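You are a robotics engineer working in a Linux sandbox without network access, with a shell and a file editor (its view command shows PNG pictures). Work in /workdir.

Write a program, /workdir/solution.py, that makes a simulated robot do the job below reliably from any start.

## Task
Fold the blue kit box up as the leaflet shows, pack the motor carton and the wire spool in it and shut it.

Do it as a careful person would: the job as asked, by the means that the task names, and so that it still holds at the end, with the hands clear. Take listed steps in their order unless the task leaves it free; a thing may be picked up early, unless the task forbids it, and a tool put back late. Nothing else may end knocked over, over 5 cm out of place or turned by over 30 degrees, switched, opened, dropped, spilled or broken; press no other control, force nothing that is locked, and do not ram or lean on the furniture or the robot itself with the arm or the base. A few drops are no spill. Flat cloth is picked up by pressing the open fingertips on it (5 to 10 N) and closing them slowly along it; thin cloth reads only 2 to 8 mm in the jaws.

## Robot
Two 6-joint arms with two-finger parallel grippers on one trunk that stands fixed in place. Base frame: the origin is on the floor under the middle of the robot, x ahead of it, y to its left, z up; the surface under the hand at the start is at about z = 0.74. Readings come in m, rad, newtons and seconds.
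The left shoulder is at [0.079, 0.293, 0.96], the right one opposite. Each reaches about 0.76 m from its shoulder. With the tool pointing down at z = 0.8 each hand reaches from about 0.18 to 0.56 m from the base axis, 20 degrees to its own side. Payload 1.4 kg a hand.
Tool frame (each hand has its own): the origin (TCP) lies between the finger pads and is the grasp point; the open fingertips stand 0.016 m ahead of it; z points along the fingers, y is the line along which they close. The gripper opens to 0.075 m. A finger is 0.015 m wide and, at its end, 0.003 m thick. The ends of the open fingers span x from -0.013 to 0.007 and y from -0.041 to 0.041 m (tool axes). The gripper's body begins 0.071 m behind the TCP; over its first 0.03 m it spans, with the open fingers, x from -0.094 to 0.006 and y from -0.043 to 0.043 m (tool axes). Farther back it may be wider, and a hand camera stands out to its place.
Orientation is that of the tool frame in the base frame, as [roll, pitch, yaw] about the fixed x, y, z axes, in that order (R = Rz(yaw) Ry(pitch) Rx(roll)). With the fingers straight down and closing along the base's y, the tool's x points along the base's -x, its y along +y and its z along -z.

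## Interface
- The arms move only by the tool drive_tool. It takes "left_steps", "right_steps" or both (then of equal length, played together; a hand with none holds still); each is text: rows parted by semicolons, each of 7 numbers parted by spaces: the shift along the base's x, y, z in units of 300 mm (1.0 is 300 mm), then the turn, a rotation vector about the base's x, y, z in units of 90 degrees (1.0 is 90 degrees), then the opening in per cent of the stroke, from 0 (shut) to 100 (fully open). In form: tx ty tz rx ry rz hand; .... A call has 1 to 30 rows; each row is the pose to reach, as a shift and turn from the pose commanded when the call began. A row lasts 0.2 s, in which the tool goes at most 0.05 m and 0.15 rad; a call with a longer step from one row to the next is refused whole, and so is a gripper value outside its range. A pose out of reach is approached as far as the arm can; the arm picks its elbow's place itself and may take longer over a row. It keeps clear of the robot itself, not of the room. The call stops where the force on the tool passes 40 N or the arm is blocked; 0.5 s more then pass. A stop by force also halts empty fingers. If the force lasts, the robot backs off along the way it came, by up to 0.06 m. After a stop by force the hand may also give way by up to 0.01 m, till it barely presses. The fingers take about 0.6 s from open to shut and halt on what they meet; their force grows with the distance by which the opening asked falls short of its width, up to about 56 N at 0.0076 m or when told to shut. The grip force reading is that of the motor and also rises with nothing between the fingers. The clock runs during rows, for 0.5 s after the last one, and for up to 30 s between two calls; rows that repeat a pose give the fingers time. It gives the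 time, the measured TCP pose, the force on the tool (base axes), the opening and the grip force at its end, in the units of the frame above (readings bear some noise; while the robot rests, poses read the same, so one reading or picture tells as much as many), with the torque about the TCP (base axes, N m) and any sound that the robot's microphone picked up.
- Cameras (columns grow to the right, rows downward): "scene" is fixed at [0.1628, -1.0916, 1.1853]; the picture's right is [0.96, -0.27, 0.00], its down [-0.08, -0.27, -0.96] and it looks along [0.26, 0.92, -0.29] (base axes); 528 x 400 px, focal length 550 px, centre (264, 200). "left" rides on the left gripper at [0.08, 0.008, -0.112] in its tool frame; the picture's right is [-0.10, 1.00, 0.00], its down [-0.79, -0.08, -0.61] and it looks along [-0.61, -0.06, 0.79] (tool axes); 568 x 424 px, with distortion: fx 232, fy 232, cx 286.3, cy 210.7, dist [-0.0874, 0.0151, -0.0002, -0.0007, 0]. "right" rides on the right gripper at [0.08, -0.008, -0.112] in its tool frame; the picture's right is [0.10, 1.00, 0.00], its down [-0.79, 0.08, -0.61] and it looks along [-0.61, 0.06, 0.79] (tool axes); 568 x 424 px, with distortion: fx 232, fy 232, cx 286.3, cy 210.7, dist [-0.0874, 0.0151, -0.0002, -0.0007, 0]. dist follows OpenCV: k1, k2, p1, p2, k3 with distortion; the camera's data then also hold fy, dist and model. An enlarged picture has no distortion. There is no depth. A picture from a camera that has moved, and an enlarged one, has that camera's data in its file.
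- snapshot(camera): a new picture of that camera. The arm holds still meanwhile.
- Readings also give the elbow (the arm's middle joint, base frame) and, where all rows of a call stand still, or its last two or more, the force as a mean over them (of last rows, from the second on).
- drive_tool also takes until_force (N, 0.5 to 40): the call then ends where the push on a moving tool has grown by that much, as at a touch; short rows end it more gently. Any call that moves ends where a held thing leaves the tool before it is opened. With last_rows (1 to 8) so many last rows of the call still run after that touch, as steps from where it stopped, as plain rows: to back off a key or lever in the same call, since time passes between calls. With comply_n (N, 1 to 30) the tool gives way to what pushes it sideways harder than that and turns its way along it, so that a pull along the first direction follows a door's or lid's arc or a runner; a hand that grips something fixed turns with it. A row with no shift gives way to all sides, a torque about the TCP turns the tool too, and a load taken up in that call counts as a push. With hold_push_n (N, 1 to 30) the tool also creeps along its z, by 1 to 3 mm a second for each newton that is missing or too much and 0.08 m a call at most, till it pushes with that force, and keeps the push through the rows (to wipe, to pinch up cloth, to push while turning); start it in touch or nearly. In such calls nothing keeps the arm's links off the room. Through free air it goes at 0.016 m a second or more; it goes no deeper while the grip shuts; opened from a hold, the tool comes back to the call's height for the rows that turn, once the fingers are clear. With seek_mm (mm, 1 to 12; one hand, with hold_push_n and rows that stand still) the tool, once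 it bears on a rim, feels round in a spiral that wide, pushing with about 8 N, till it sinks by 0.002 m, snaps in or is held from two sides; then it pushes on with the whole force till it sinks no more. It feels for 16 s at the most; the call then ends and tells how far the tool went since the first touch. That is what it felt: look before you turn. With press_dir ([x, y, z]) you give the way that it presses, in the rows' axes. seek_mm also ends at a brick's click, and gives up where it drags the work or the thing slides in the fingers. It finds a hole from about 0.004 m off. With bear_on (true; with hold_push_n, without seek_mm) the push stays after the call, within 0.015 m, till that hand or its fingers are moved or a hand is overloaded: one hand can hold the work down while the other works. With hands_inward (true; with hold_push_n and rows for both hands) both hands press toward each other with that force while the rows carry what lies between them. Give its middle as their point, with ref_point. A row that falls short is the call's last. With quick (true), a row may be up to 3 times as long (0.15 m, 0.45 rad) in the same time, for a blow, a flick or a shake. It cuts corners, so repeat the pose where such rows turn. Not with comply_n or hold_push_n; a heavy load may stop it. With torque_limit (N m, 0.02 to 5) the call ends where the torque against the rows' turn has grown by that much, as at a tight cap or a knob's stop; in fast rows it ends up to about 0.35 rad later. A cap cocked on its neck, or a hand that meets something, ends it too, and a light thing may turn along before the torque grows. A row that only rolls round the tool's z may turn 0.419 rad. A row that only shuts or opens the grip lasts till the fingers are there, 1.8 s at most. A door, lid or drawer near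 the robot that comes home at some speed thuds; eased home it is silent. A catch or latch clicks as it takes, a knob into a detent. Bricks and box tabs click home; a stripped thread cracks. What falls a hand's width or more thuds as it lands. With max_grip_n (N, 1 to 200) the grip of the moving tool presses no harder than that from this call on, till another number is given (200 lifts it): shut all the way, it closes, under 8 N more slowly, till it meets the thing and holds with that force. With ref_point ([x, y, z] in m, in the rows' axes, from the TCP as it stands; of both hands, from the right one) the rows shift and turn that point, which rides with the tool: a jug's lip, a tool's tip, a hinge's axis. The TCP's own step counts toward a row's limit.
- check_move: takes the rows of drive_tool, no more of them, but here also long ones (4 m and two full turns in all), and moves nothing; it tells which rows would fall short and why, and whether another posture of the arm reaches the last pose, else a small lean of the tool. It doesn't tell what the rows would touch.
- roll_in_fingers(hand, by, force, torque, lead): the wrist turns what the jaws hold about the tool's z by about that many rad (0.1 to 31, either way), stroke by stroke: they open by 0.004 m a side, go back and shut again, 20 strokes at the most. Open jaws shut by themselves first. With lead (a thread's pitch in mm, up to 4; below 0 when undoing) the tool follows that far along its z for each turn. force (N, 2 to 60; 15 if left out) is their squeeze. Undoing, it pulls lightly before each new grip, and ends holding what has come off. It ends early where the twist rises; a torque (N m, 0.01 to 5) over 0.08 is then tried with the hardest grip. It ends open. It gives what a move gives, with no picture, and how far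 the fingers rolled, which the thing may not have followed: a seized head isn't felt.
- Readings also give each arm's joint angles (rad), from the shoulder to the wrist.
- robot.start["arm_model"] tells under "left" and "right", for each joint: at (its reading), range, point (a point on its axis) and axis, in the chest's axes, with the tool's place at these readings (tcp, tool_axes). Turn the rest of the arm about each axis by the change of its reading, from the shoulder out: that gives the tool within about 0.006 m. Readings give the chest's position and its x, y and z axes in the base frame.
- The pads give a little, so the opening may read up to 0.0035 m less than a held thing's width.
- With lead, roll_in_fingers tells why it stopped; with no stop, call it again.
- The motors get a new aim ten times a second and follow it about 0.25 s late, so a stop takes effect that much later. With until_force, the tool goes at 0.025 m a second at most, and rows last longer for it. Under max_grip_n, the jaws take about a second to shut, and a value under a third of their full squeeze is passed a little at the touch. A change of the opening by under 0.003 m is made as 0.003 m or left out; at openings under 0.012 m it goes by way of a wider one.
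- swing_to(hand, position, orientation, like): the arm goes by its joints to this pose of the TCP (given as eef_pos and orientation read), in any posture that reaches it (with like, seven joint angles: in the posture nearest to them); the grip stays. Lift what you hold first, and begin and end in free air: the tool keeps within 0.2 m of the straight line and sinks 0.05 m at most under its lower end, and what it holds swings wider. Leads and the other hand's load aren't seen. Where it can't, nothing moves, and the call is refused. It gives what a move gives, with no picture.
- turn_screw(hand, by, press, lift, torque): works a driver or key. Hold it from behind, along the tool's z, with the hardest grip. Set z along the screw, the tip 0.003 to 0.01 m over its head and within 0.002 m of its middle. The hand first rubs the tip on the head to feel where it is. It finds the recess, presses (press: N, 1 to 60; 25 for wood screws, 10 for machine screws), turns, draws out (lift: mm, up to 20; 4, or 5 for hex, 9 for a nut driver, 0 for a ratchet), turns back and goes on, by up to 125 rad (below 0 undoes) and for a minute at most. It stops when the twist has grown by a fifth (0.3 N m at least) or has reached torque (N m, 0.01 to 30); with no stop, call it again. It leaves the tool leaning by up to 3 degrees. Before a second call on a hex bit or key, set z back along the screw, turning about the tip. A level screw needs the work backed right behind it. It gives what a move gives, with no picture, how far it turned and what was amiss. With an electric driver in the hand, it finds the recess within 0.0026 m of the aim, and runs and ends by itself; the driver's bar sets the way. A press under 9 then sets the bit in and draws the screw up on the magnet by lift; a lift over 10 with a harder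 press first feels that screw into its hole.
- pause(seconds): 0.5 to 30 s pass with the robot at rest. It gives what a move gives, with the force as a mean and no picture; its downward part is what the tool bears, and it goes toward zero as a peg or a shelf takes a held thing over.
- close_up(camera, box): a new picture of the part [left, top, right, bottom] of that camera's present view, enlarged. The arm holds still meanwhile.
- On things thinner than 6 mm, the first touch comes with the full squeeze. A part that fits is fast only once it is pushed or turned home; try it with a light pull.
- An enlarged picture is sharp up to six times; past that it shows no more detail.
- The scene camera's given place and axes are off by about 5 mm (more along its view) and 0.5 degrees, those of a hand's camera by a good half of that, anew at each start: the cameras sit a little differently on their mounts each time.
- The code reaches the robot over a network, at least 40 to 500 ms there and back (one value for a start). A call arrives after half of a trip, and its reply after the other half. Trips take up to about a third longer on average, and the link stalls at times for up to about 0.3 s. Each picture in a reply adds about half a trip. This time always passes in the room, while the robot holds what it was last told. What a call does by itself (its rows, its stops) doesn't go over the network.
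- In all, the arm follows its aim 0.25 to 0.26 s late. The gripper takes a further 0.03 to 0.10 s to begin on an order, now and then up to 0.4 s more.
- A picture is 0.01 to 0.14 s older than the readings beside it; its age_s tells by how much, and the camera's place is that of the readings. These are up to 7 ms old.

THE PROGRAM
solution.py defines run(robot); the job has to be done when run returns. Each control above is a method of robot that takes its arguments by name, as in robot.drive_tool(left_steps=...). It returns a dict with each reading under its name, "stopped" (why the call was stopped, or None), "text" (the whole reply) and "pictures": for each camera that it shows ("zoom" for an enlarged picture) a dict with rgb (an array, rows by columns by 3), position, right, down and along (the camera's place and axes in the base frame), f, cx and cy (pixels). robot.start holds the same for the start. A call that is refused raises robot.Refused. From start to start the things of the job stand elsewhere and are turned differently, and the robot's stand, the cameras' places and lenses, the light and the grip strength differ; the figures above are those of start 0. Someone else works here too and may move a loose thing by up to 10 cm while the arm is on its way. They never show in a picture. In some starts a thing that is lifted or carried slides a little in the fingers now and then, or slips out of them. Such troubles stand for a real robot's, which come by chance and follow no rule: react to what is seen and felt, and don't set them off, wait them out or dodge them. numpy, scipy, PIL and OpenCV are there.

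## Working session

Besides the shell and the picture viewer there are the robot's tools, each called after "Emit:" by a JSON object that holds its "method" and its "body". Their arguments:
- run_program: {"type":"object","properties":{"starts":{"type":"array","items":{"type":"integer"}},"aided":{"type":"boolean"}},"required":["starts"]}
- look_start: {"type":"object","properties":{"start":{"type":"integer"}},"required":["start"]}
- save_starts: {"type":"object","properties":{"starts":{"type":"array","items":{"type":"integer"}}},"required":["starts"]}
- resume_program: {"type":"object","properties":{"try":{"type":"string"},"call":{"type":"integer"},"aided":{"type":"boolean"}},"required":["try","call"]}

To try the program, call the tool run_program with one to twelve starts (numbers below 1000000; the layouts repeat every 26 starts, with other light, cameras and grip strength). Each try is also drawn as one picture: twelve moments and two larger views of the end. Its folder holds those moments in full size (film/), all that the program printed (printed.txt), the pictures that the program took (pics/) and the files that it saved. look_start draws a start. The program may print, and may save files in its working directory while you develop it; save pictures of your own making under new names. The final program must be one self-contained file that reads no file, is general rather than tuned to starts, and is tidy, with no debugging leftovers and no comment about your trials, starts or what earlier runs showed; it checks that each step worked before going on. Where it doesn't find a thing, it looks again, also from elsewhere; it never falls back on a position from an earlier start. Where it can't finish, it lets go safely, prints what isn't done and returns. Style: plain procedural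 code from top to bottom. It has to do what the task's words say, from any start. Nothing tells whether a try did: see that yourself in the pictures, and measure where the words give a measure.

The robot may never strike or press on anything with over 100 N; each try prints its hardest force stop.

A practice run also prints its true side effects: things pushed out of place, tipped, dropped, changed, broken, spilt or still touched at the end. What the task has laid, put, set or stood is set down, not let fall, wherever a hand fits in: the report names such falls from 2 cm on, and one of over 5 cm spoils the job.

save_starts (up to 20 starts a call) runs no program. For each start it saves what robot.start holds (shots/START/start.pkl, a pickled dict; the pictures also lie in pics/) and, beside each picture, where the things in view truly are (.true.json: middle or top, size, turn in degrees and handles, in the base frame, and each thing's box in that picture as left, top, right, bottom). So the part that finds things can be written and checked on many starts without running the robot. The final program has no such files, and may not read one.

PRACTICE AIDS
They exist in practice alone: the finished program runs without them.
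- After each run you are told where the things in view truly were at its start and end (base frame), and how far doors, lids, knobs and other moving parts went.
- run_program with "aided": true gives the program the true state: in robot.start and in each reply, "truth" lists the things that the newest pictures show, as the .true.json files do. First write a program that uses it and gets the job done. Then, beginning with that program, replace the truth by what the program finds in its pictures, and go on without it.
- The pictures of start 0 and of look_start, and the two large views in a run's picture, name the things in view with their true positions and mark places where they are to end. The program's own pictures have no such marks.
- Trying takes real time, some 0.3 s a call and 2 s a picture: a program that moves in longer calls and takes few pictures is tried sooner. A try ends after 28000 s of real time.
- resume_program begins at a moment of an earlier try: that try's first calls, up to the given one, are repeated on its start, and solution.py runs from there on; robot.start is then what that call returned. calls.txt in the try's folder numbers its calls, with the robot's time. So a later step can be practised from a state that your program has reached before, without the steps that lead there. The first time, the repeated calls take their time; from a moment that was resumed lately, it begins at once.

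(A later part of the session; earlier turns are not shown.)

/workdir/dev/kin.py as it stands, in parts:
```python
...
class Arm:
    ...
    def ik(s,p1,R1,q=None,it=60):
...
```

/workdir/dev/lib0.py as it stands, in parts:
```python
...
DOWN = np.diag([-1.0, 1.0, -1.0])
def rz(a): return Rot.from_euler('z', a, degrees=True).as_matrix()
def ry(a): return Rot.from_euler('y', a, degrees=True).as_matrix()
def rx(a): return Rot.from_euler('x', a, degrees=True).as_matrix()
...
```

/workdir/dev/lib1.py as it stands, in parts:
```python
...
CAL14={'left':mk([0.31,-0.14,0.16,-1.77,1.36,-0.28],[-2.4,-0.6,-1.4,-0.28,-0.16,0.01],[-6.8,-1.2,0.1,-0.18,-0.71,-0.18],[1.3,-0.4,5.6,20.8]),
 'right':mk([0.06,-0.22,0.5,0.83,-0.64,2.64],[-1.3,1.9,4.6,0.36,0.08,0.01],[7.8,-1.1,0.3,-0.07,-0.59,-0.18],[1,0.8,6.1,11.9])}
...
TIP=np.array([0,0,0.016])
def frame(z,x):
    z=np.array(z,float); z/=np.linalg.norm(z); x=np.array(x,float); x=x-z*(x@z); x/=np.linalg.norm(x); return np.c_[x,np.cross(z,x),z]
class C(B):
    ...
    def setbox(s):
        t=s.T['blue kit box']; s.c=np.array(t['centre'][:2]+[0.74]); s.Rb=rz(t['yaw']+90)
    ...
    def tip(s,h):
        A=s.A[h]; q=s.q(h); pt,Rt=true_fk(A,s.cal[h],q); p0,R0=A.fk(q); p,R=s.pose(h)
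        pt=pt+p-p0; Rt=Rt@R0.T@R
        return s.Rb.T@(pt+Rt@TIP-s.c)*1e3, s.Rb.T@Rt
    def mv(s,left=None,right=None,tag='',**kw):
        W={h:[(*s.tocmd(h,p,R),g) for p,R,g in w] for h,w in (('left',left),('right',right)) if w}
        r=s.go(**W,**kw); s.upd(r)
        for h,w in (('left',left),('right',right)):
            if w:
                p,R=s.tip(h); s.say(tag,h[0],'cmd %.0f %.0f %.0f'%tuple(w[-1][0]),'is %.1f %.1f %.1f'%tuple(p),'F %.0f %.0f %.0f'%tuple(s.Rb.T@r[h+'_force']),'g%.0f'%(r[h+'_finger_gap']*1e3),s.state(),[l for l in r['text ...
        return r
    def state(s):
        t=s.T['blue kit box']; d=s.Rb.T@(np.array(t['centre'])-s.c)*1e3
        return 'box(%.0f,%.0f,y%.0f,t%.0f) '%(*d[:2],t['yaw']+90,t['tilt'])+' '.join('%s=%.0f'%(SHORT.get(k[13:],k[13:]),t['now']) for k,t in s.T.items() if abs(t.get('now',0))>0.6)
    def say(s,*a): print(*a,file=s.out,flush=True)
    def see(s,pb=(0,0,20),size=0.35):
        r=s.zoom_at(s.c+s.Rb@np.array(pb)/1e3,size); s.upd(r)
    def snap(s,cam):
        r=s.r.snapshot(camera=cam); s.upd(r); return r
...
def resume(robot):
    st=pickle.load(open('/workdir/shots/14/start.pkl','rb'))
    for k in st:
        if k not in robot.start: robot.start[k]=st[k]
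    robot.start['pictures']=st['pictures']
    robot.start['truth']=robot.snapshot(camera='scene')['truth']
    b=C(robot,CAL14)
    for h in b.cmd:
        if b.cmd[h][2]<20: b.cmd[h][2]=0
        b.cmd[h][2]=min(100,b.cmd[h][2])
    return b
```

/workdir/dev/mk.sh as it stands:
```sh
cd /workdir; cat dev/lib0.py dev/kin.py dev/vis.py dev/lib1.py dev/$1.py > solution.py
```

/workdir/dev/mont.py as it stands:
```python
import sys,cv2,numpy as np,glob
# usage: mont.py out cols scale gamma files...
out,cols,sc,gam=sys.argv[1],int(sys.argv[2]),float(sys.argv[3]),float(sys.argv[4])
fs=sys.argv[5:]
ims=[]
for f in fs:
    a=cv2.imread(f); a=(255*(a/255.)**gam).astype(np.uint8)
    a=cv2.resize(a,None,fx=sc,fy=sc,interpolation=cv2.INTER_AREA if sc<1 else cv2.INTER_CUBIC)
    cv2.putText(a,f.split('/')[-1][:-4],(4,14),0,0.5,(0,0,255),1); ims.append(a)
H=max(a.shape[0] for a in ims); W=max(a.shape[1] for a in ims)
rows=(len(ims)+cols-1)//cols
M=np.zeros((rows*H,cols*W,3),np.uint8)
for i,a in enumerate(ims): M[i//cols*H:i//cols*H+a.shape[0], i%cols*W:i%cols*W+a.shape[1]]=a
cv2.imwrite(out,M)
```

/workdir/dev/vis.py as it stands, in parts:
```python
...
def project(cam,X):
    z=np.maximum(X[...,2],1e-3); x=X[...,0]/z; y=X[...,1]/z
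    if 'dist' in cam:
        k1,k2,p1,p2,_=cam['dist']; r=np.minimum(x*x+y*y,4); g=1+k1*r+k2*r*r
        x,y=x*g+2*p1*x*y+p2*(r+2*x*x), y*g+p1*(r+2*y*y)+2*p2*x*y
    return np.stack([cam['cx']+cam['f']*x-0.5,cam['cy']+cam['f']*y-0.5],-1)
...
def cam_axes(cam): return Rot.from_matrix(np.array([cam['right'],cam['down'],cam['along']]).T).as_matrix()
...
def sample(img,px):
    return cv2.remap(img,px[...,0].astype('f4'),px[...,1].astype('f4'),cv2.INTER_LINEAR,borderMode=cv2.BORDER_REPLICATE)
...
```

View /tmp/m.png

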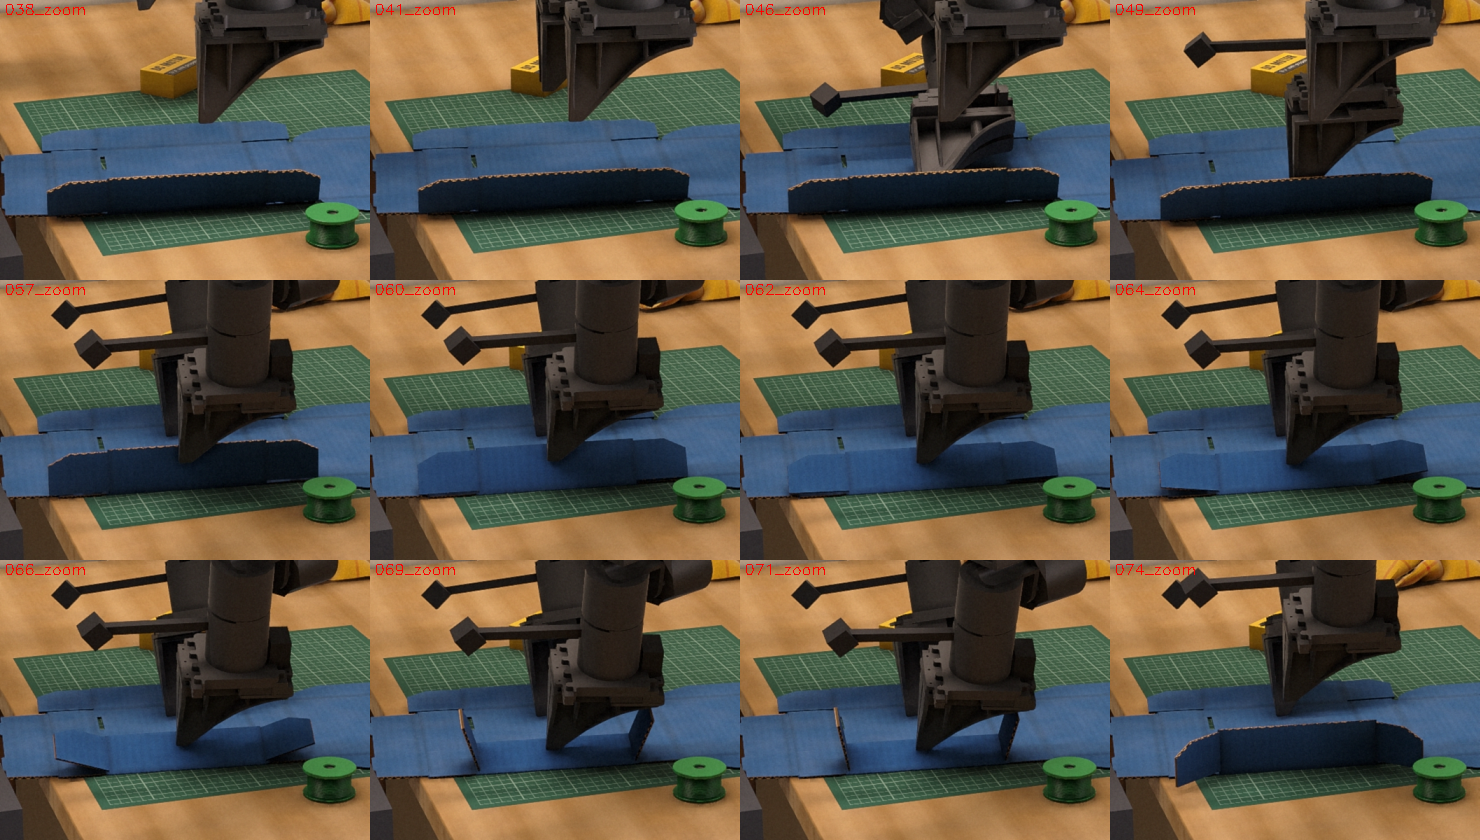

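```bash
cd /workdir; cat dev/lib0.py dev/kin.py dev/vis.py dev/lib1.py > /tmp/L.py; cat > /tmp/a.py <<'E'
exec(open('/tmp/L.py').read())
import json
st=pickle.load(open('shots/14/start.pkl','rb'))
A=Arm(st,'right'); print(A.rng.T, A.at); print(A.pt, A.ax)
def margin(A,p,R):
    q,e=A.ik(p-R@TIP,R)
    return -1 if e>1e-3 else np.degrees(np.min(np.minimum(q-A.rng[:,0],A.rng[:,1]-q)))
for z in (0.755,0.80,0.9):
  print('z',z)
  for r in (0.15,0.2,0.25,0.3,0.35,0.4,0.45,0.5,0.55,0.6,0.65,0.7):
    ok=[t for t in range(-70,95,5) if margin(A,np.array([0.06+r,-0.3,z]),frame([np.sin(np.radians(t)),0,-np.cos(np.radians(t))],[-np.cos(np.radians(t)),0,-np.sin(np.radians(t))]))>2]
    print(' r',r,ok[:1],ok[-1:],end=';')
  print()
for s in range(26):
    st=pickle.load(open('shots/%d/start.pkl'%s,'rb'))
    T={}
    for c in ('scene','left','right'):
        j=json.load(open('shots/%d/pics/000_%s.true.json'%(s,c)))
        for t in (j if isinstance(j,list) else j['things']): T[t['name']]=t
    f=lambda k: np.round(T[k]['centre'][:2],2) if k in T else None
    print(s,f('blue kit box'),round(T['blue kit box']['yaw']+90),f('motor carton'),f('wire spool'),np.round(st['chest position'],3),[k for k in T if 'kit box' not in k and k not in('motor carton','wire spool')])
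E
python3 /tmp/a.py
```

```text
[[-2.5831 -1.5359  0.0349 -1.5359  0.0349 -2.0595]
 [ 3.0194  2.0595  3.0543  1.5359  3.1067  2.0595]] [-0.6084  0.4299  1.4052  1.2963  1.5806 -0.6069]
[[ 0.06   -0.3     0.919 ]
 [ 0.0764 -0.3114  0.9599]
 [ 0.1667 -0.3744  1.1999]
 [ 0.3735 -0.5185  1.1938]
 [ 0.4065 -0.5417  1.1202]
 [ 0.3742 -0.5195  1.0845]] [[ 0.      0.      1.    ]
 [ 0.5719  0.8203  0.    ]
 [ 0.5719  0.8203  0.    ]
 [ 0.5719  0.8203  0.    ]
 [-0.8203  0.5719 -0.0102]
 [ 0.0028 -0.0139 -0.9999]]
z 0.755
 r 0.15 [-65] [20]; r 0.2 [-55] [30]; r 0.25 [-45] [40]; r 0.3 [-35] [55]; r 0.35 [-25] [60]; r 0.4 [-15] [65]; r 0.45 [-5] [70]; r 0.5 [5] [75]; r 0.55 [15] [80]; r 0.6 [25] [85]; r 0.65 [40] [90]; r 0.7 [50] [90];
z 0.8
 r 0.15 [-65] [25]; r 0.2 [-50] [35]; r 0.25 [-40] [45]; r 0.3 [-30] [55]; r 0.35 [-25] [65]; r 0.4 [-15] [70]; r 0.45 [-5] [75]; r 0.5 [5] [80]; r 0.55 [15] [85]; r 0.6 [30] [90]; r 0.65 [40] [90]; r 0.7 [50] [90];
z 0.9
 r 0.15 [-40] [50]; r 0.2 [-30] [60]; r 0.25 [-25] [60]; r 0.3 [-15] [65]; r 0.35 [-10] [75]; r 0.4 [-5] [80]; r 0.45 [5] [85]; r 0.5 [15] [90]; r 0.55 [25] [90]; r 0.6 [35] [90]; r 0.65 [45] [90]; r 0.7 [55] [90];
0 [0.38 0.04] 19 [0.4  0.31] [ 0.43 -0.22] [-0.    0.    0.96] []
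1 [0.4 0.1] -2 [0.41 0.32] [ 0.46 -0.17] [-0.    0.    0.96] []
2 [ 0.42 -0.08] 30 [0.46 0.25] [ 0.45 -0.27] [ 0.   -0.    0.96] []
3 [ 0.38 -0.14] 8 [0.42 0.17] [ 0.4  -0.32] [0.   0.   0.96] []
4 [ 0.44 -0.  ] 15 [0.48 0.25] [ 0.48 -0.21] [0.   0.   0.96] []
5 [0.44 0.04] 3 [0.41 0.27] [ 0.43 -0.22] [-0.    0.    0.96] ['duster', 'orange t-shirt']
6 [0.43 0.02] -41 [0.41 0.29] [ 0.45 -0.22] [-0.    0.    0.96] []
7 [0.44 0.01] -39 [0.39 0.34] [ 0.4  -0.21] [0.   0.   0.96] []
8 [ 0.48 -0.1 ] -51 [0.49 0.16] [ 0.47 -0.37] [-0.    0.    0.96] ['duster']
9 [0.45 0.02] -24 [0.41 0.32] [ 0.46 -0.21] [-0.    0.    0.96] []
10 [ 0.42 -0.14] -4 [0.47 0.1 ] [ 0.47 -0.36] [ 0.   -0.    0.96] []
11 [0.44 0.  ] 24 [0.39 0.31] [ 0.38 -0.22] [-0.   -0.    0.96] []
12 [0.39 0.09] 2 [0.34 0.34] [ 0.34 -0.21] [-0.    0.    0.96] ['duster']
13 [ 0.43 -0.12] -27 [0.4  0.23] [ 0.37 -0.32] [ 0.   -0.    0.96] []
14 [ 0.39 -0.01] -9 [0.46 0.27] [ 0.48 -0.21] [0.   0.   0.96] []
15 [0.45 0.04] 55 [0.41 0.29] [ 0.41 -0.21] [-0.   -0.    0.96] []
16 [0.39 0.07] -22 [0.38 0.32] [ 0.37 -0.22] [ 0.   -0.    0.96] []
17 [0.49 0.08] 34 [0.5  0.32] [ 0.48 -0.21] [0.   0.   0.96] []
18 [ 0.42 -0.04] -1 [0.4  0.31] [ 0.36 -0.22] [0.   0.   0.96] []
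19 [ 0.45 -0.09] -14 [0.4  0.16] [ 0.43 -0.37] [-0.    0.    0.96] ['duster']
20 [ 0.45 -0.06] -17 [0.53 0.22] [ 0.53 -0.32] [ 0.   -0.    0.96] []
21 [ 0.46 -0.1 ] -28 [0.47 0.1 ] [ 0.43 -0.37] [ 0.   -0.    0.96] []
22 [ 0.48 -0.1 ] -35 [0.42 0.13] [ 0.41 -0.37] [-0.    0.    0.96] []
23 [ 0.45 -0.08] -7 [0.52 0.15] [ 0.52 -0.32] [ 0.   -0.    0.96] []
24 [ 0.45 -0.1 ] -14 [0.44 0.19] [ 0.44 -0.31] [-0.   -0.    0.96] ['duster']
25 [ 0.36 -0.14] 17 [0.42 0.17] [ 0.4  -0.37] [0.   0.   0.96] []
```

```bash
cd /workdir; cat > /tmp/a.py <<'E'
exec(open('/tmp/L.py').read())
ims=[]
S=300
xs=0.95-np.arange(int(0.85*S))/S; ys=0.55-np.arange(int(1.1*S))/S
X,Y=np.meshgrid(xs,ys,indexing='ij'); P=np.stack([X,Y,X*0+0.74],-1)
for s in range(26):
    st=pickle.load(open('shots/%d/start.pkl'%s,'rb'))
    out=np.zeros(X.shape+(3,),np.uint8)
    for c in ('left','right','scene'):
        cam=st['pictures'][c]; Q=(P-cam['position'])@cam_axes(cam); px=project(cam,Q); h,w=cam['rgb'].shape[:2]
        ok=(Q[...,2]>0.05)&(px>0).all(-1)&(px<[w-1,h-1]).all(-1)&(np.hypot(Q[...,0],Q[...,1])<1.9*Q[...,2])
        im=sample(cam['rgb'],px); out[ok]=im[ok]
    out=cv2.cvtColor(out,cv2.COLOR_RGB2BGR)
    for x in (0.2,0.4,0.6,0.7,0.8): cv2.line(out,(0,int((0.95-x)*S)),(400,int((0.95-x)*S)),(255,255,255) if x!=0.7 else (0,0,255),1)
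    for y in (-0.4,-0.2,0,0.2,0.4): cv2.line(out,(int((0.55-y)*S),0),(int((0.55-y)*S),400),(255,255,255),1)
    cv2.putText(out,str(s),(3,20),0,0.7,(0,255,255),2); ims.append(out)
ims+= [ims[0]*0]*4
cv2.imwrite('/tmp/m.png',np.vstack([np.hstack(ims[i:i+6]) for i in range(0,30,6)]))
E
python3 /tmp/a.py
```

```text
(no output)
```

View /tmp/m.png

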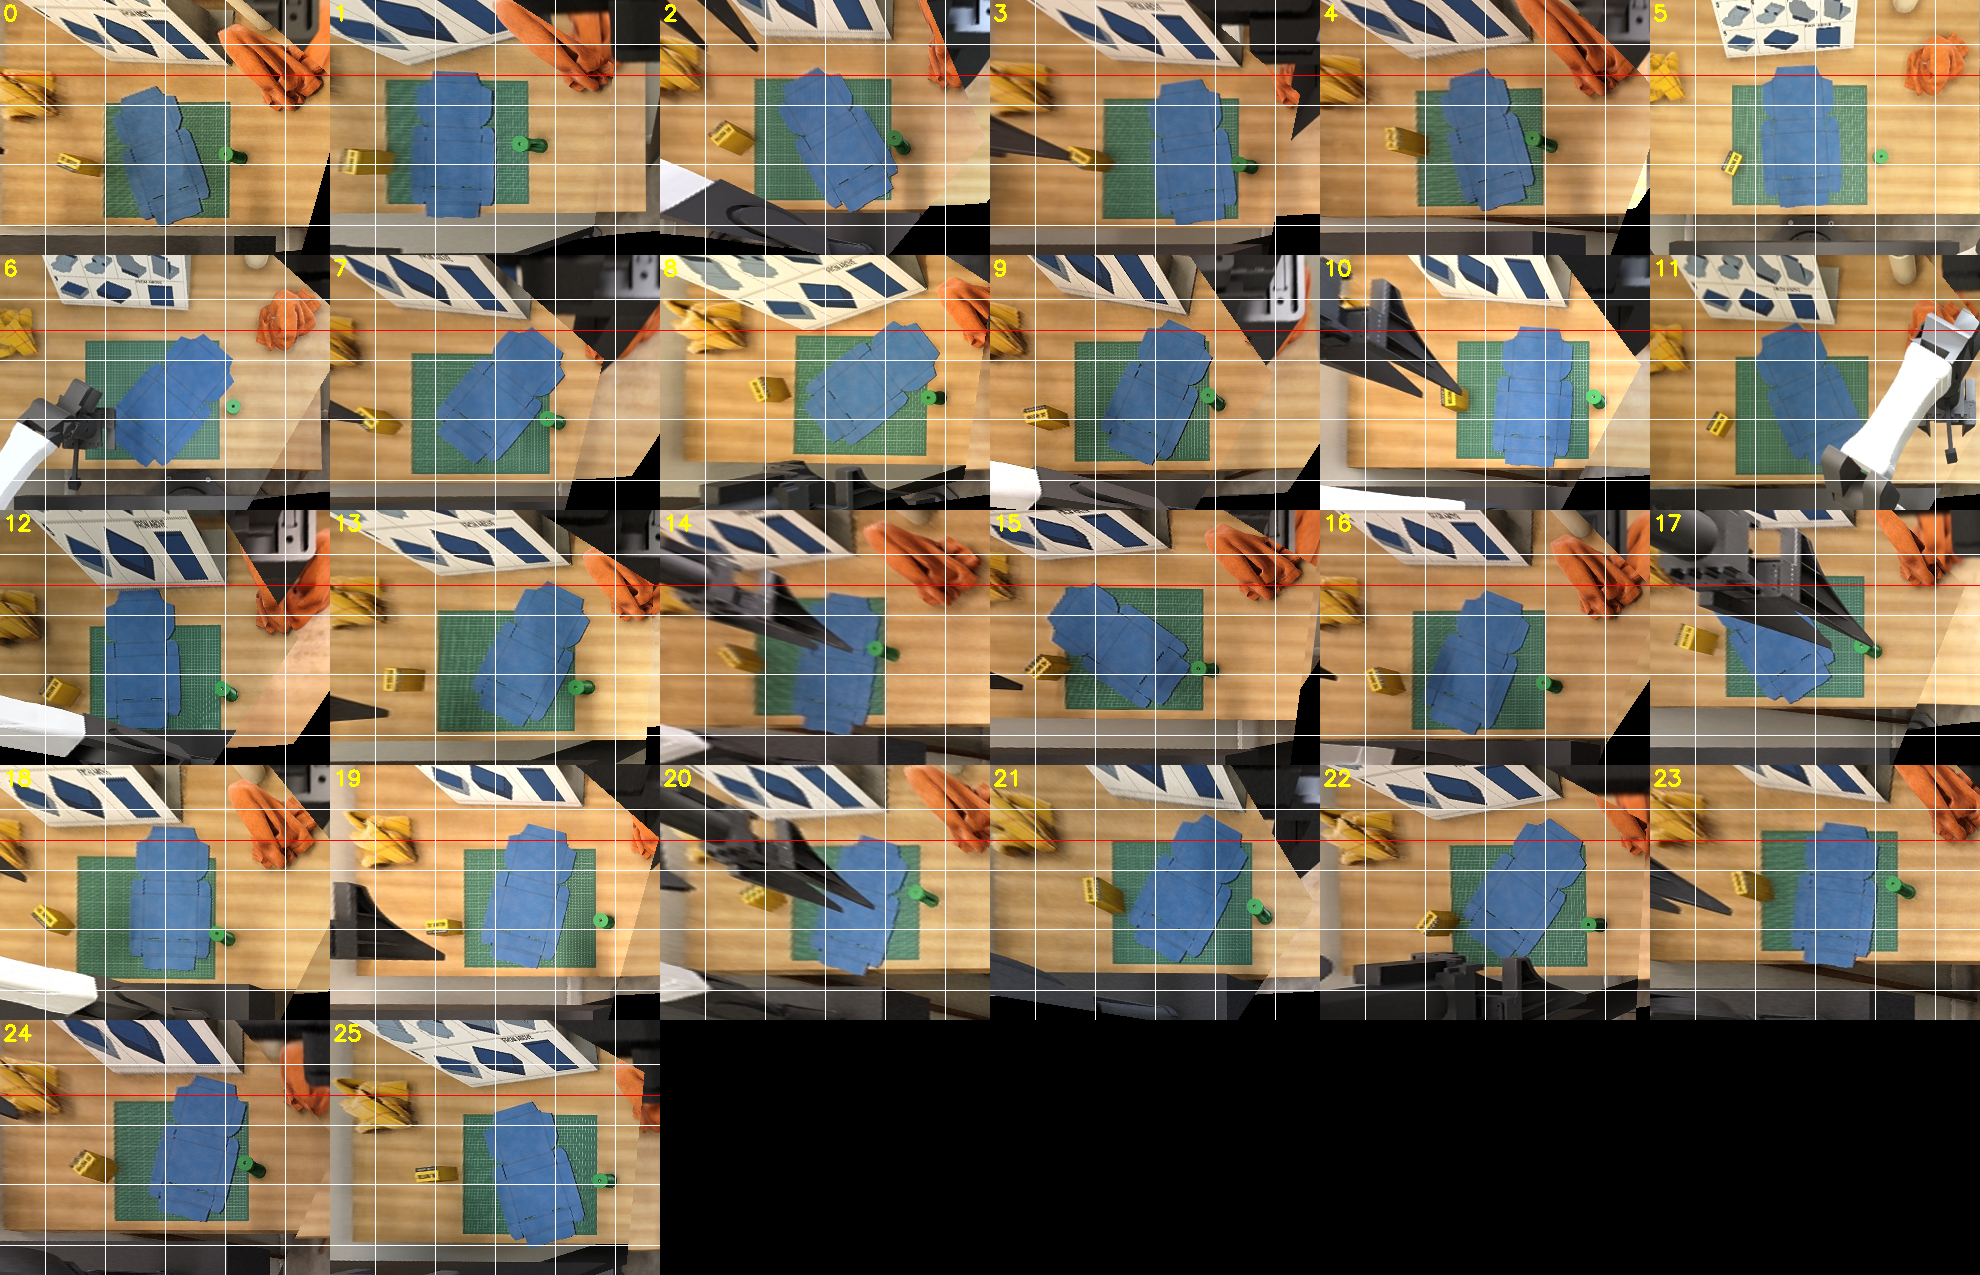

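```bash
cd /workdir; cat >> dev/lib1.py <<'E'
HN={1:'left',-1:'right'}
def look(b,tag='',pb=(0,0,30),size=0.4): b.see(pb,size); b.say('==>',tag,b.last['time'],b.state())
def lean(s,t,f=0):
    """tool of the hand on side s, pointing inward by t degrees and forward by f"""
    return rx(-s*t)@ry(-f)@DOWN
def hold(b,s,u,v,t=17,f=6,d=33):
    R=lean(s,t,f); h=HN[s]
    b.mv(**{h:[([u,v,75],R,0),([u,v,12],R,0)]}); b.mv(**{h:[([u,v,-d],R,0)]},step=0.012)
def unhold(b,s,park=True):
    h=HN[s]; p,R=b.tip(h)
    b.mv(**{h:[([p[0],p[1],15],R,0),([p[0],p[1],85],R,0)]+([([0,s*200,110],lean(s,15),0)] if park else [])})
def finger(s,u,v,z,t,g=100):
    """outer fingertip of hand s at (u,v,z)"""
    R=lean(s,t); return (np.array([u,v,z])-s*R[:,1]*(g*0.375+(1.2 if g else 0)),R,g)
E
cat > dev/e18.py <<'E'
def drag(b,goal,yaw):
    b.snap('scene'); b.setbox()
    RL,RR=lean(1,8,8),lean(-1,8,8)
    pl,pr=np.array([-20,108,0.]),np.array([-20,-108,0.])
    b.mv(left=[(pl+[0,0,60],RL,0),(pl+[0,0,12],RL,0)],right=[(pr+[0,0,60],RR,0),(pr+[0,0,12],RR,0)])
    dn=np.array([0,0,-5])
    b.mv(left=[(pl+dn,RL,0)],right=[(pr+dn,RR,0)],step=0.008)
    d=b.Rb.T@(np.r_[goal,0.74]-b.c)*1e3; a=yaw-np.degrees(np.arctan2(b.Rb[1,0],b.Rb[0,0]))
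    ts=np.linspace(0,1,11)[1:]
    b.mv(left=[(rz(a*t)@pl+d*t+dn,RL,0) for t in ts],right=[(rz(a*t)@pr+d*t+dn,RR,0) for t in ts])
    b.mv(left=[(rz(a)@pl+d+[0,0,60],RL,0)],right=[(rz(a)@pr+d+[0,0,60],RR,0)])
    look(b,'dragged want %s %s'%(d,yaw)); b.setbox()
def lever(b):
    hold(b,1,-10,108,t=24,d=26)
    pre=20
    def M(*a,**k): b.mv(right=[finger(-1,*a,10)],**k)
    M(-20,-155,40); M(-20,-145,-6,step=0.008); M(-20,-130+pre,-4,step=0.004)
    ws=[finger(-1,-20,86.5-216.5*np.cos(a)+pre*np.cos(a/2),4+216.5*np.sin(a)-pre*np.sin(a/2),10) for a in np.radians([10,21,33,42])]
    b.mv(right=ws+ws[-1:]*5+ws[::-1][1:]+[finger(-1,-20,-150,45,10)],step=0.145,quick=True)
    look(b,'lever')
def ramp(b,s,u):
    h=HN[s]
    b.mv(**{h:[finger(s,u,s*160,60,58),finger(s,u,s*150,20,58)]}); b.mv(**{h:[finger(s,u,s*145,-2,58)]},step=0.01); b.mv(**{h:[finger(s,u,s*103,0,58)]},step=0.01)
def push_side(b,s,u):
    h=HN[s]
    b.mv(**{h:[finger(s,u,s*v,z,t,g) for v,z,t,g in ((98,6,55,100),(93,16,48,50),(85,27,38,0),(72,32,28,0),(55,30,22,0),(45,19,22,0))]},step=0.012)
    look(b,'pushed'); b.r.pause(seconds=4); look(b,'held')
    b.mv(**{h:[finger(s,u,s*v,z,22,0) for v,z in ((70,32),(105,35),(130,80))]}); look(b,'side')
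def ear(b,s,e,amax=150):
    """e=-1 front, +1 back"""
    h=HN[s]; b.snap('scene'); b.setbox()
    def P(a,z,g,r=20):
        d=np.array([e*np.cos(np.radians(a)),-s*np.sin(np.radians(a)),0])
        return (np.array([e*73.5,s*86.5,z])+d*r,frame([0,0,-1],-d),g)
    a0=25 if e<0 else 5
    p,R,g=P(a0,70,55); off=np.array([0,s*10,0])
    b.mv(**{h:[([p[0],s*130,100],lean(s,0),55),([p[0],s*130,100],frame([0,0,-1],[0,s,0]) if e<0 else R,55),(p+off,R,g),(p+off-[0,0,52],R,g)]})
    b.mv(**{h:[P(a0,18,0)]},hold=2); look(b,'ear pinched')
    b.mv(**{h:[P(a,18,0) for a in np.linspace(a0,amax,12)[1:]]},astep=0.14); b.r.pause(seconds=4); look(b,'ear over')
    b.mv(**{h:[P(a,18,0) for a in np.linspace(amax,90,6)[1:]]},astep=0.14)
    b.mv(**{h:[P(90,18,30)]},hold=2); b.mv(**{h:[P(90,80,30),([0,s*200,110],lean(s,15),0)]}); look(b,'ear')
def run(robot):
    b=C(robot,CAL14)
    drag(b,(0.37,0.03),15); drag(b,(0.38,0.0),0)
    lever(b); ramp(b,-1,-50); look(b,'under')
    b.mv(right=[finger(-1,-50,86.5-190*np.cos(a),190*np.sin(a),58) for a in np.radians([10,20,30,36])]); robot.pause(seconds=3); look(b,'tilted')
    b.mv(right=[finger(-1,-50,86.5-190*np.cos(a),190*np.sin(a),58) for a in np.radians([30,20,10,1])])
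    unhold(b,1,False); look(b,'let go'); hold(b,1,0,50); look(b,'held')
    push_side(b,-1,-50)
    unhold(b,1); b.setbox(); hold(b,-1,20,-50); ramp(b,1,-50); push_side(b,1,-50)
    ear(b,1,-1)
    unhold(b,-1); hold(b,1,30,55); ear(b,-1,-1); unhold(b,1); look(b,'end')
E
sh dev/mk.sh e18
```

```text
(no output)
```

Emit:
{"method": "run_program", "body": {"starts": [14], "aided": true}}

```text
start 14: the program ran to its end; ended at 151 s after 77 calls; force stops 1, the hardest at 40 N; side effects: none; picture: runs/023_start14/film.png
truly, at the start (base frame, m): blue kit box middle [0.386, -0.01, 0.741], turned -99.0 degrees; motor carton middle [0.458, 0.267, 0.754], turned 42.0 degrees; blue kit box inside top [0.388, -0.01, 0.743], turned -99.0 degrees; wire spool middle [0.478, -0.206, 0.753], turned -111.0 degrees; blue kit box left front ear middle [0.304, 0.112, 0.741], turned to -0.0 degrees (shut 90.0, open 0.0); blue kit box left side middle [0.403, 0.097, 0.741], turned to 0.0 degrees (shut 90.0, open 0.0); blue kit box left back ear middle [0.499, 0.081, 0.741], turned to 0.0 degrees (shut 90.0, open 0.0); blue kit box front wall middle [0.289, 0.005, 0.741], turned to -0.0 degrees (shut 90.0, open 0.0); blue kit box wall top middle [0.264, 0.009, 0.741], turned to -0.0 degrees (shut 90.0, open 0.0); blue kit box inner wall middle [0.24, 0.013, 0.741], turned to -0.0 degrees (shut 90.0, open 0.0); blue kit box back wall middle [0.483, -0.026, 0.741], turned to -0.0 degrees (shut 90.0, open 0.0); blue kit box left lid wing middle [0.593, 0.056, 0.741], turned to 0.0 degrees (shut 90.0, open 0.0); blue kit box right front ear middle [0.27, -0.101, 0.741], turned to -0.0 degrees (shut 90.0, open 0.0); blue kit box right side middle [0.369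, -0.117, 0.741], turned to 0.0 degrees (shut 90.0, open 0.0); blue kit box lid middle [0.575, -0.04, 0.741], turned to 0.0 degrees (shut 90.0, open 0.0); blue kit box right back ear middle [0.465, -0.132, 0.741], turned to 0.0 degrees (shut 90.0, open 0.0)
truly, at the end (base frame, m): blue kit box middle [0.491, -0.052, 0.742], turned -90.0 degrees; motor carton middle [0.458, 0.267, 0.754], turned 42.0 degrees; blue kit box inside top [0.492, -0.052, 0.743], turned -90.0 degrees; wire spool middle [0.478, -0.206, 0.753], turned -111.0 degrees; blue kit box left side middle [0.49, 0.055, 0.746], turned to 12.3 degrees (shut 90.0, open 0.0); blue kit box right side middle [0.491, -0.156, 0.755], turned to 37.3 degrees (shut 90.0, open 0.0); blue kit box left front ear middle [0.39, 0.055, 0.747], turned to 0.8 degrees (shut 90.0, open 0.0); blue kit box right back ear middle [0.589, -0.155, 0.754], turned to -0.2 degrees (shut 90.0, open 0.0); blue kit box left back ear middle [0.588, 0.055, 0.746], turned to 0.2 degrees (shut 90.0, open 0.0); blue kit box right front ear middle [0.391, -0.157, 0.754], turned to -1.2 degrees (shut 90.0, open 0.0); blue kit box front wall middle [0.392, -0.053, 0.742], turned to -0.1 degrees (shut 90.0, open 0.0); blue kit box right lid wing middle [0.685, -0.15, 0.742], turned to 0.6 degrees (shut 90.0, open 0.0); blue kit box wall top middle [0.368, -0.053, 0.742], turned to 0.9 degrees (shut 90.0, open 0.0); blue kit box back wall middle [0.589, -0.052, 0.742], turned to -0.1 degrees (shut 90.0, open 0.0); blue kit box left lid wing middle [0.684, 0.047, 0.742], turned to 1.4 degrees (shut 90.0, open 0.0); blue kit box inner wall middle [0.343, -0.053, 0.742], turned to 1.0 degrees (shut 90.0, open 0.0)
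truly, parts that move: blue kit box left front ear turns from 90 (shut) to 0 (open) degrees: -0 at the start, -0 to 1.8 on the way, 0.8 at the end; blue kit box left side turns from 90 (shut) to 0 (open) degrees: 0 at the start, -0.1 to 28.7 on the way, 12.3 at the end; blue kit box left back ear turns from 90 (shut) to 0 (open) degrees: 0 at the start, 0 to 0.3 on the way, 0.2 at the end; blue kit box front wall turns from 90 (shut) to 0 (open) degrees: -0 at the start, -0.1 to 2.6 on the way, -0.1 at the end; blue kit box wall top turns from 90 (shut) to 0 (open) degrees: -0 at the start, -0 to 1.8 on the way, 0.9 at the end; blue kit box inner wall turns from 90 (shut) to 0 (open) degrees: -0 at the start, -0 to 1.4 on the way, 1 at the end; blue kit box back wall turns from 90 (shut) to 0 (open) degrees: -0 at the start, -1.5 to 6.5 on the way, -0.1 at the end; blue kit box left lid wing turns from 90 (shut) to 0 (open) degrees: 0 at the start, 0 to 2.1 on the way, 1.4 at the end
STOPPED stopped in row 4 (right hand): the force on the tool passed its limit at 40 N (the reading
REACH left [-91.6262  88.0476  70.    ] 0.014051167971080096 [ 0.5808  0.3628  2.0476  0.7677  1.5449 -2.0595]
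REACH left [-91.6262  88.0476  18.    ] 0.013917681463813093 [ 0.5814  0.4929  2.1123  0.5722  1.5448 -2.0595]
REACH left [-91.6262  78.0476  18.    ] 0.00877076599230047 [ 0.6065  0.5077  2.0866  0.5822  1.5436 -2.0595]
REACH right [-91.6262 -88.0476  70.    ] 0.37675785305067766 [0.4223 0.2254 2.2214 0.7057 1.5886 2.0595]
REACH right [-91.6262 -88.0476  18.    ] 0.3769095080177041 [0.423  0.3747 2.2928 0.485  1.5885 2.0595]
REACH right [-91.6262 -78.0476  18.    ] 0.38241005867082933 [0.4499 0.3821 2.2805 0.4902 1.5885 2.0595]
REACH right [-89.6054 -74.6418  18.    ] 0.42649599801977234 [0.4669 0.3684 2.3    0.4878 1.5856 2.0595]
```

```bash
cd /workdir; D=$(ls -d runs/* | tail -1); grep "==>\|short\|reach" $D/log.txt | cut -c1-250 | sed 's/front=1 //;s/wingL=[123]//' ; python3 dev/mont.py /tmp/m.png 5 0.65 1 $D/pics/*zoom.png
```

```text
==> dragged want [-22.0604  37.0046   0.    ] 15 10.2 box(-11,19,y1,t0) 
==> dragged want [  1.8077 -11.0332   0.    ] 0 18.4 box(0,0,y1,t0) 
==> lever 32.0 box(2,-8,y1,t4) sideL=4 back=1  sideR=1
==> under 37.7 box(2,-9,y1,t1) sideL=6  sideR=1
==> tilted 40.3 box(2,23,y-3,t31) fearL=1 sideL=29 back=6  sideR=2 lid=2
==> let go 48.3 box(3,13,y-2,t2) fearL=1 sideL=13  sideR=2
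==> held 52.0 box(3,13,y-2,t2) fearL=1 sideL=13  sideR=5
==> pushed 55.4 box(-0,51,y0,t1) fearL=1 sideL=12 back=-1  sideR=67
==> held 55.4 box(-0,52,y0,t1) fearL=1 sideL=12 back=-1  sideR=66
==> side 62.6 box(-6,-25,y0,t17) fearL=1 sideL=16 back=3  sideR=48 lid=1
==> pushed 78.3 box(77,67,y-1,t0) fearL=1 sideL=13 top=1 inner=1  fearR=-1 sideR=64
==> held 78.3 box(78,68,y-1,t0) fearL=1 sideL=13 top=1 inner=1  fearR=-1 sideR=64
==> side 85.5 box(78,68,y-1,t0) fearL=1 sideL=13 top=1 inner=1  fearR=-1 sideR=64
 l cmd -92 88 18 is -87.1 78.1 82.5 F 2 -1 1 g41 box(0,0,y-1,t0) fearL=1 sideL=13 top=1 inner=1  fearR=-1 sideR=63 ['left hand out of reach, approached as far as the arm can: row 29 (row 29: joint 6 at its end (1 is at the shoulder); s
 l cmd -92 78 18 is -89.8 77.3 61.1 F 0 -0 1 g14 box(-0,1,y-1,t0) fearL=1 sideL=13 top=1 inner=1  fearR=-1 sideR=63 ['left hand out of reach, approached as far as the arm can: row 2 (row 2: joint 6 at its end (1 is at the shoulder); sh
==> ear pinched 94.4 box(-0,1,y-1,t0) fearL=1 sideL=13 top=1 inner=1  fearR=-1 sideR=63
==> ear over 100.0 box(1,2,y-1,t0) fearL=1 sideL=13 top=1 inner=1  fearR=-1 sideR=63
==> ear 113.6 box(1,3,y-1,t0) fearL=1 sideL=12 top=1 inner=1  fearR=-1 sideR=63
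 r cmd -92 -88 18 is -95.9 -98.9 73.5 F -0 0 1 g41 box(2,9,y0,t0) fearL=1 sideL=12 top=1 inner=1  fearR=-1 sideR=37 ['right hand out of reach, approached as far as the arm can: row 26 (row 26: joint 6 at its end (1 is at the shoulder); short b
 r cmd -92 -78 18 is -96.0 -96.8 72.4 F 1 -0 -1 g27 box(2,9,y0,t0) fearL=1 sideL=12 top=1 inner=1  fearR=-1 sideR=37 ['right hand out of reach, approached as far as the arm can: row 1 (row 1: joint 6 at its end (1 is at the shoulder); short by
==> ear pinched 128.6 box(2,9,y0,t0) fearL=1 sideL=12 top=1 inner=1  fearR=-1 sideR=37
==> ear over 134.3 box(2,9,y0,t0) fearL=1 sideL=12 top=1 inner=1  fearR=-1 sideR=37
==> ear 147.9 box(2,9,y0,t0) fearL=1 sideL=12 top=1 inner=1  fearR=-1 sideR=37
==> end 150.5 box(2,9,y0,t0) fearL=1 sideL=12 top=1 inner=1  fearR=-1 sideR=37
```

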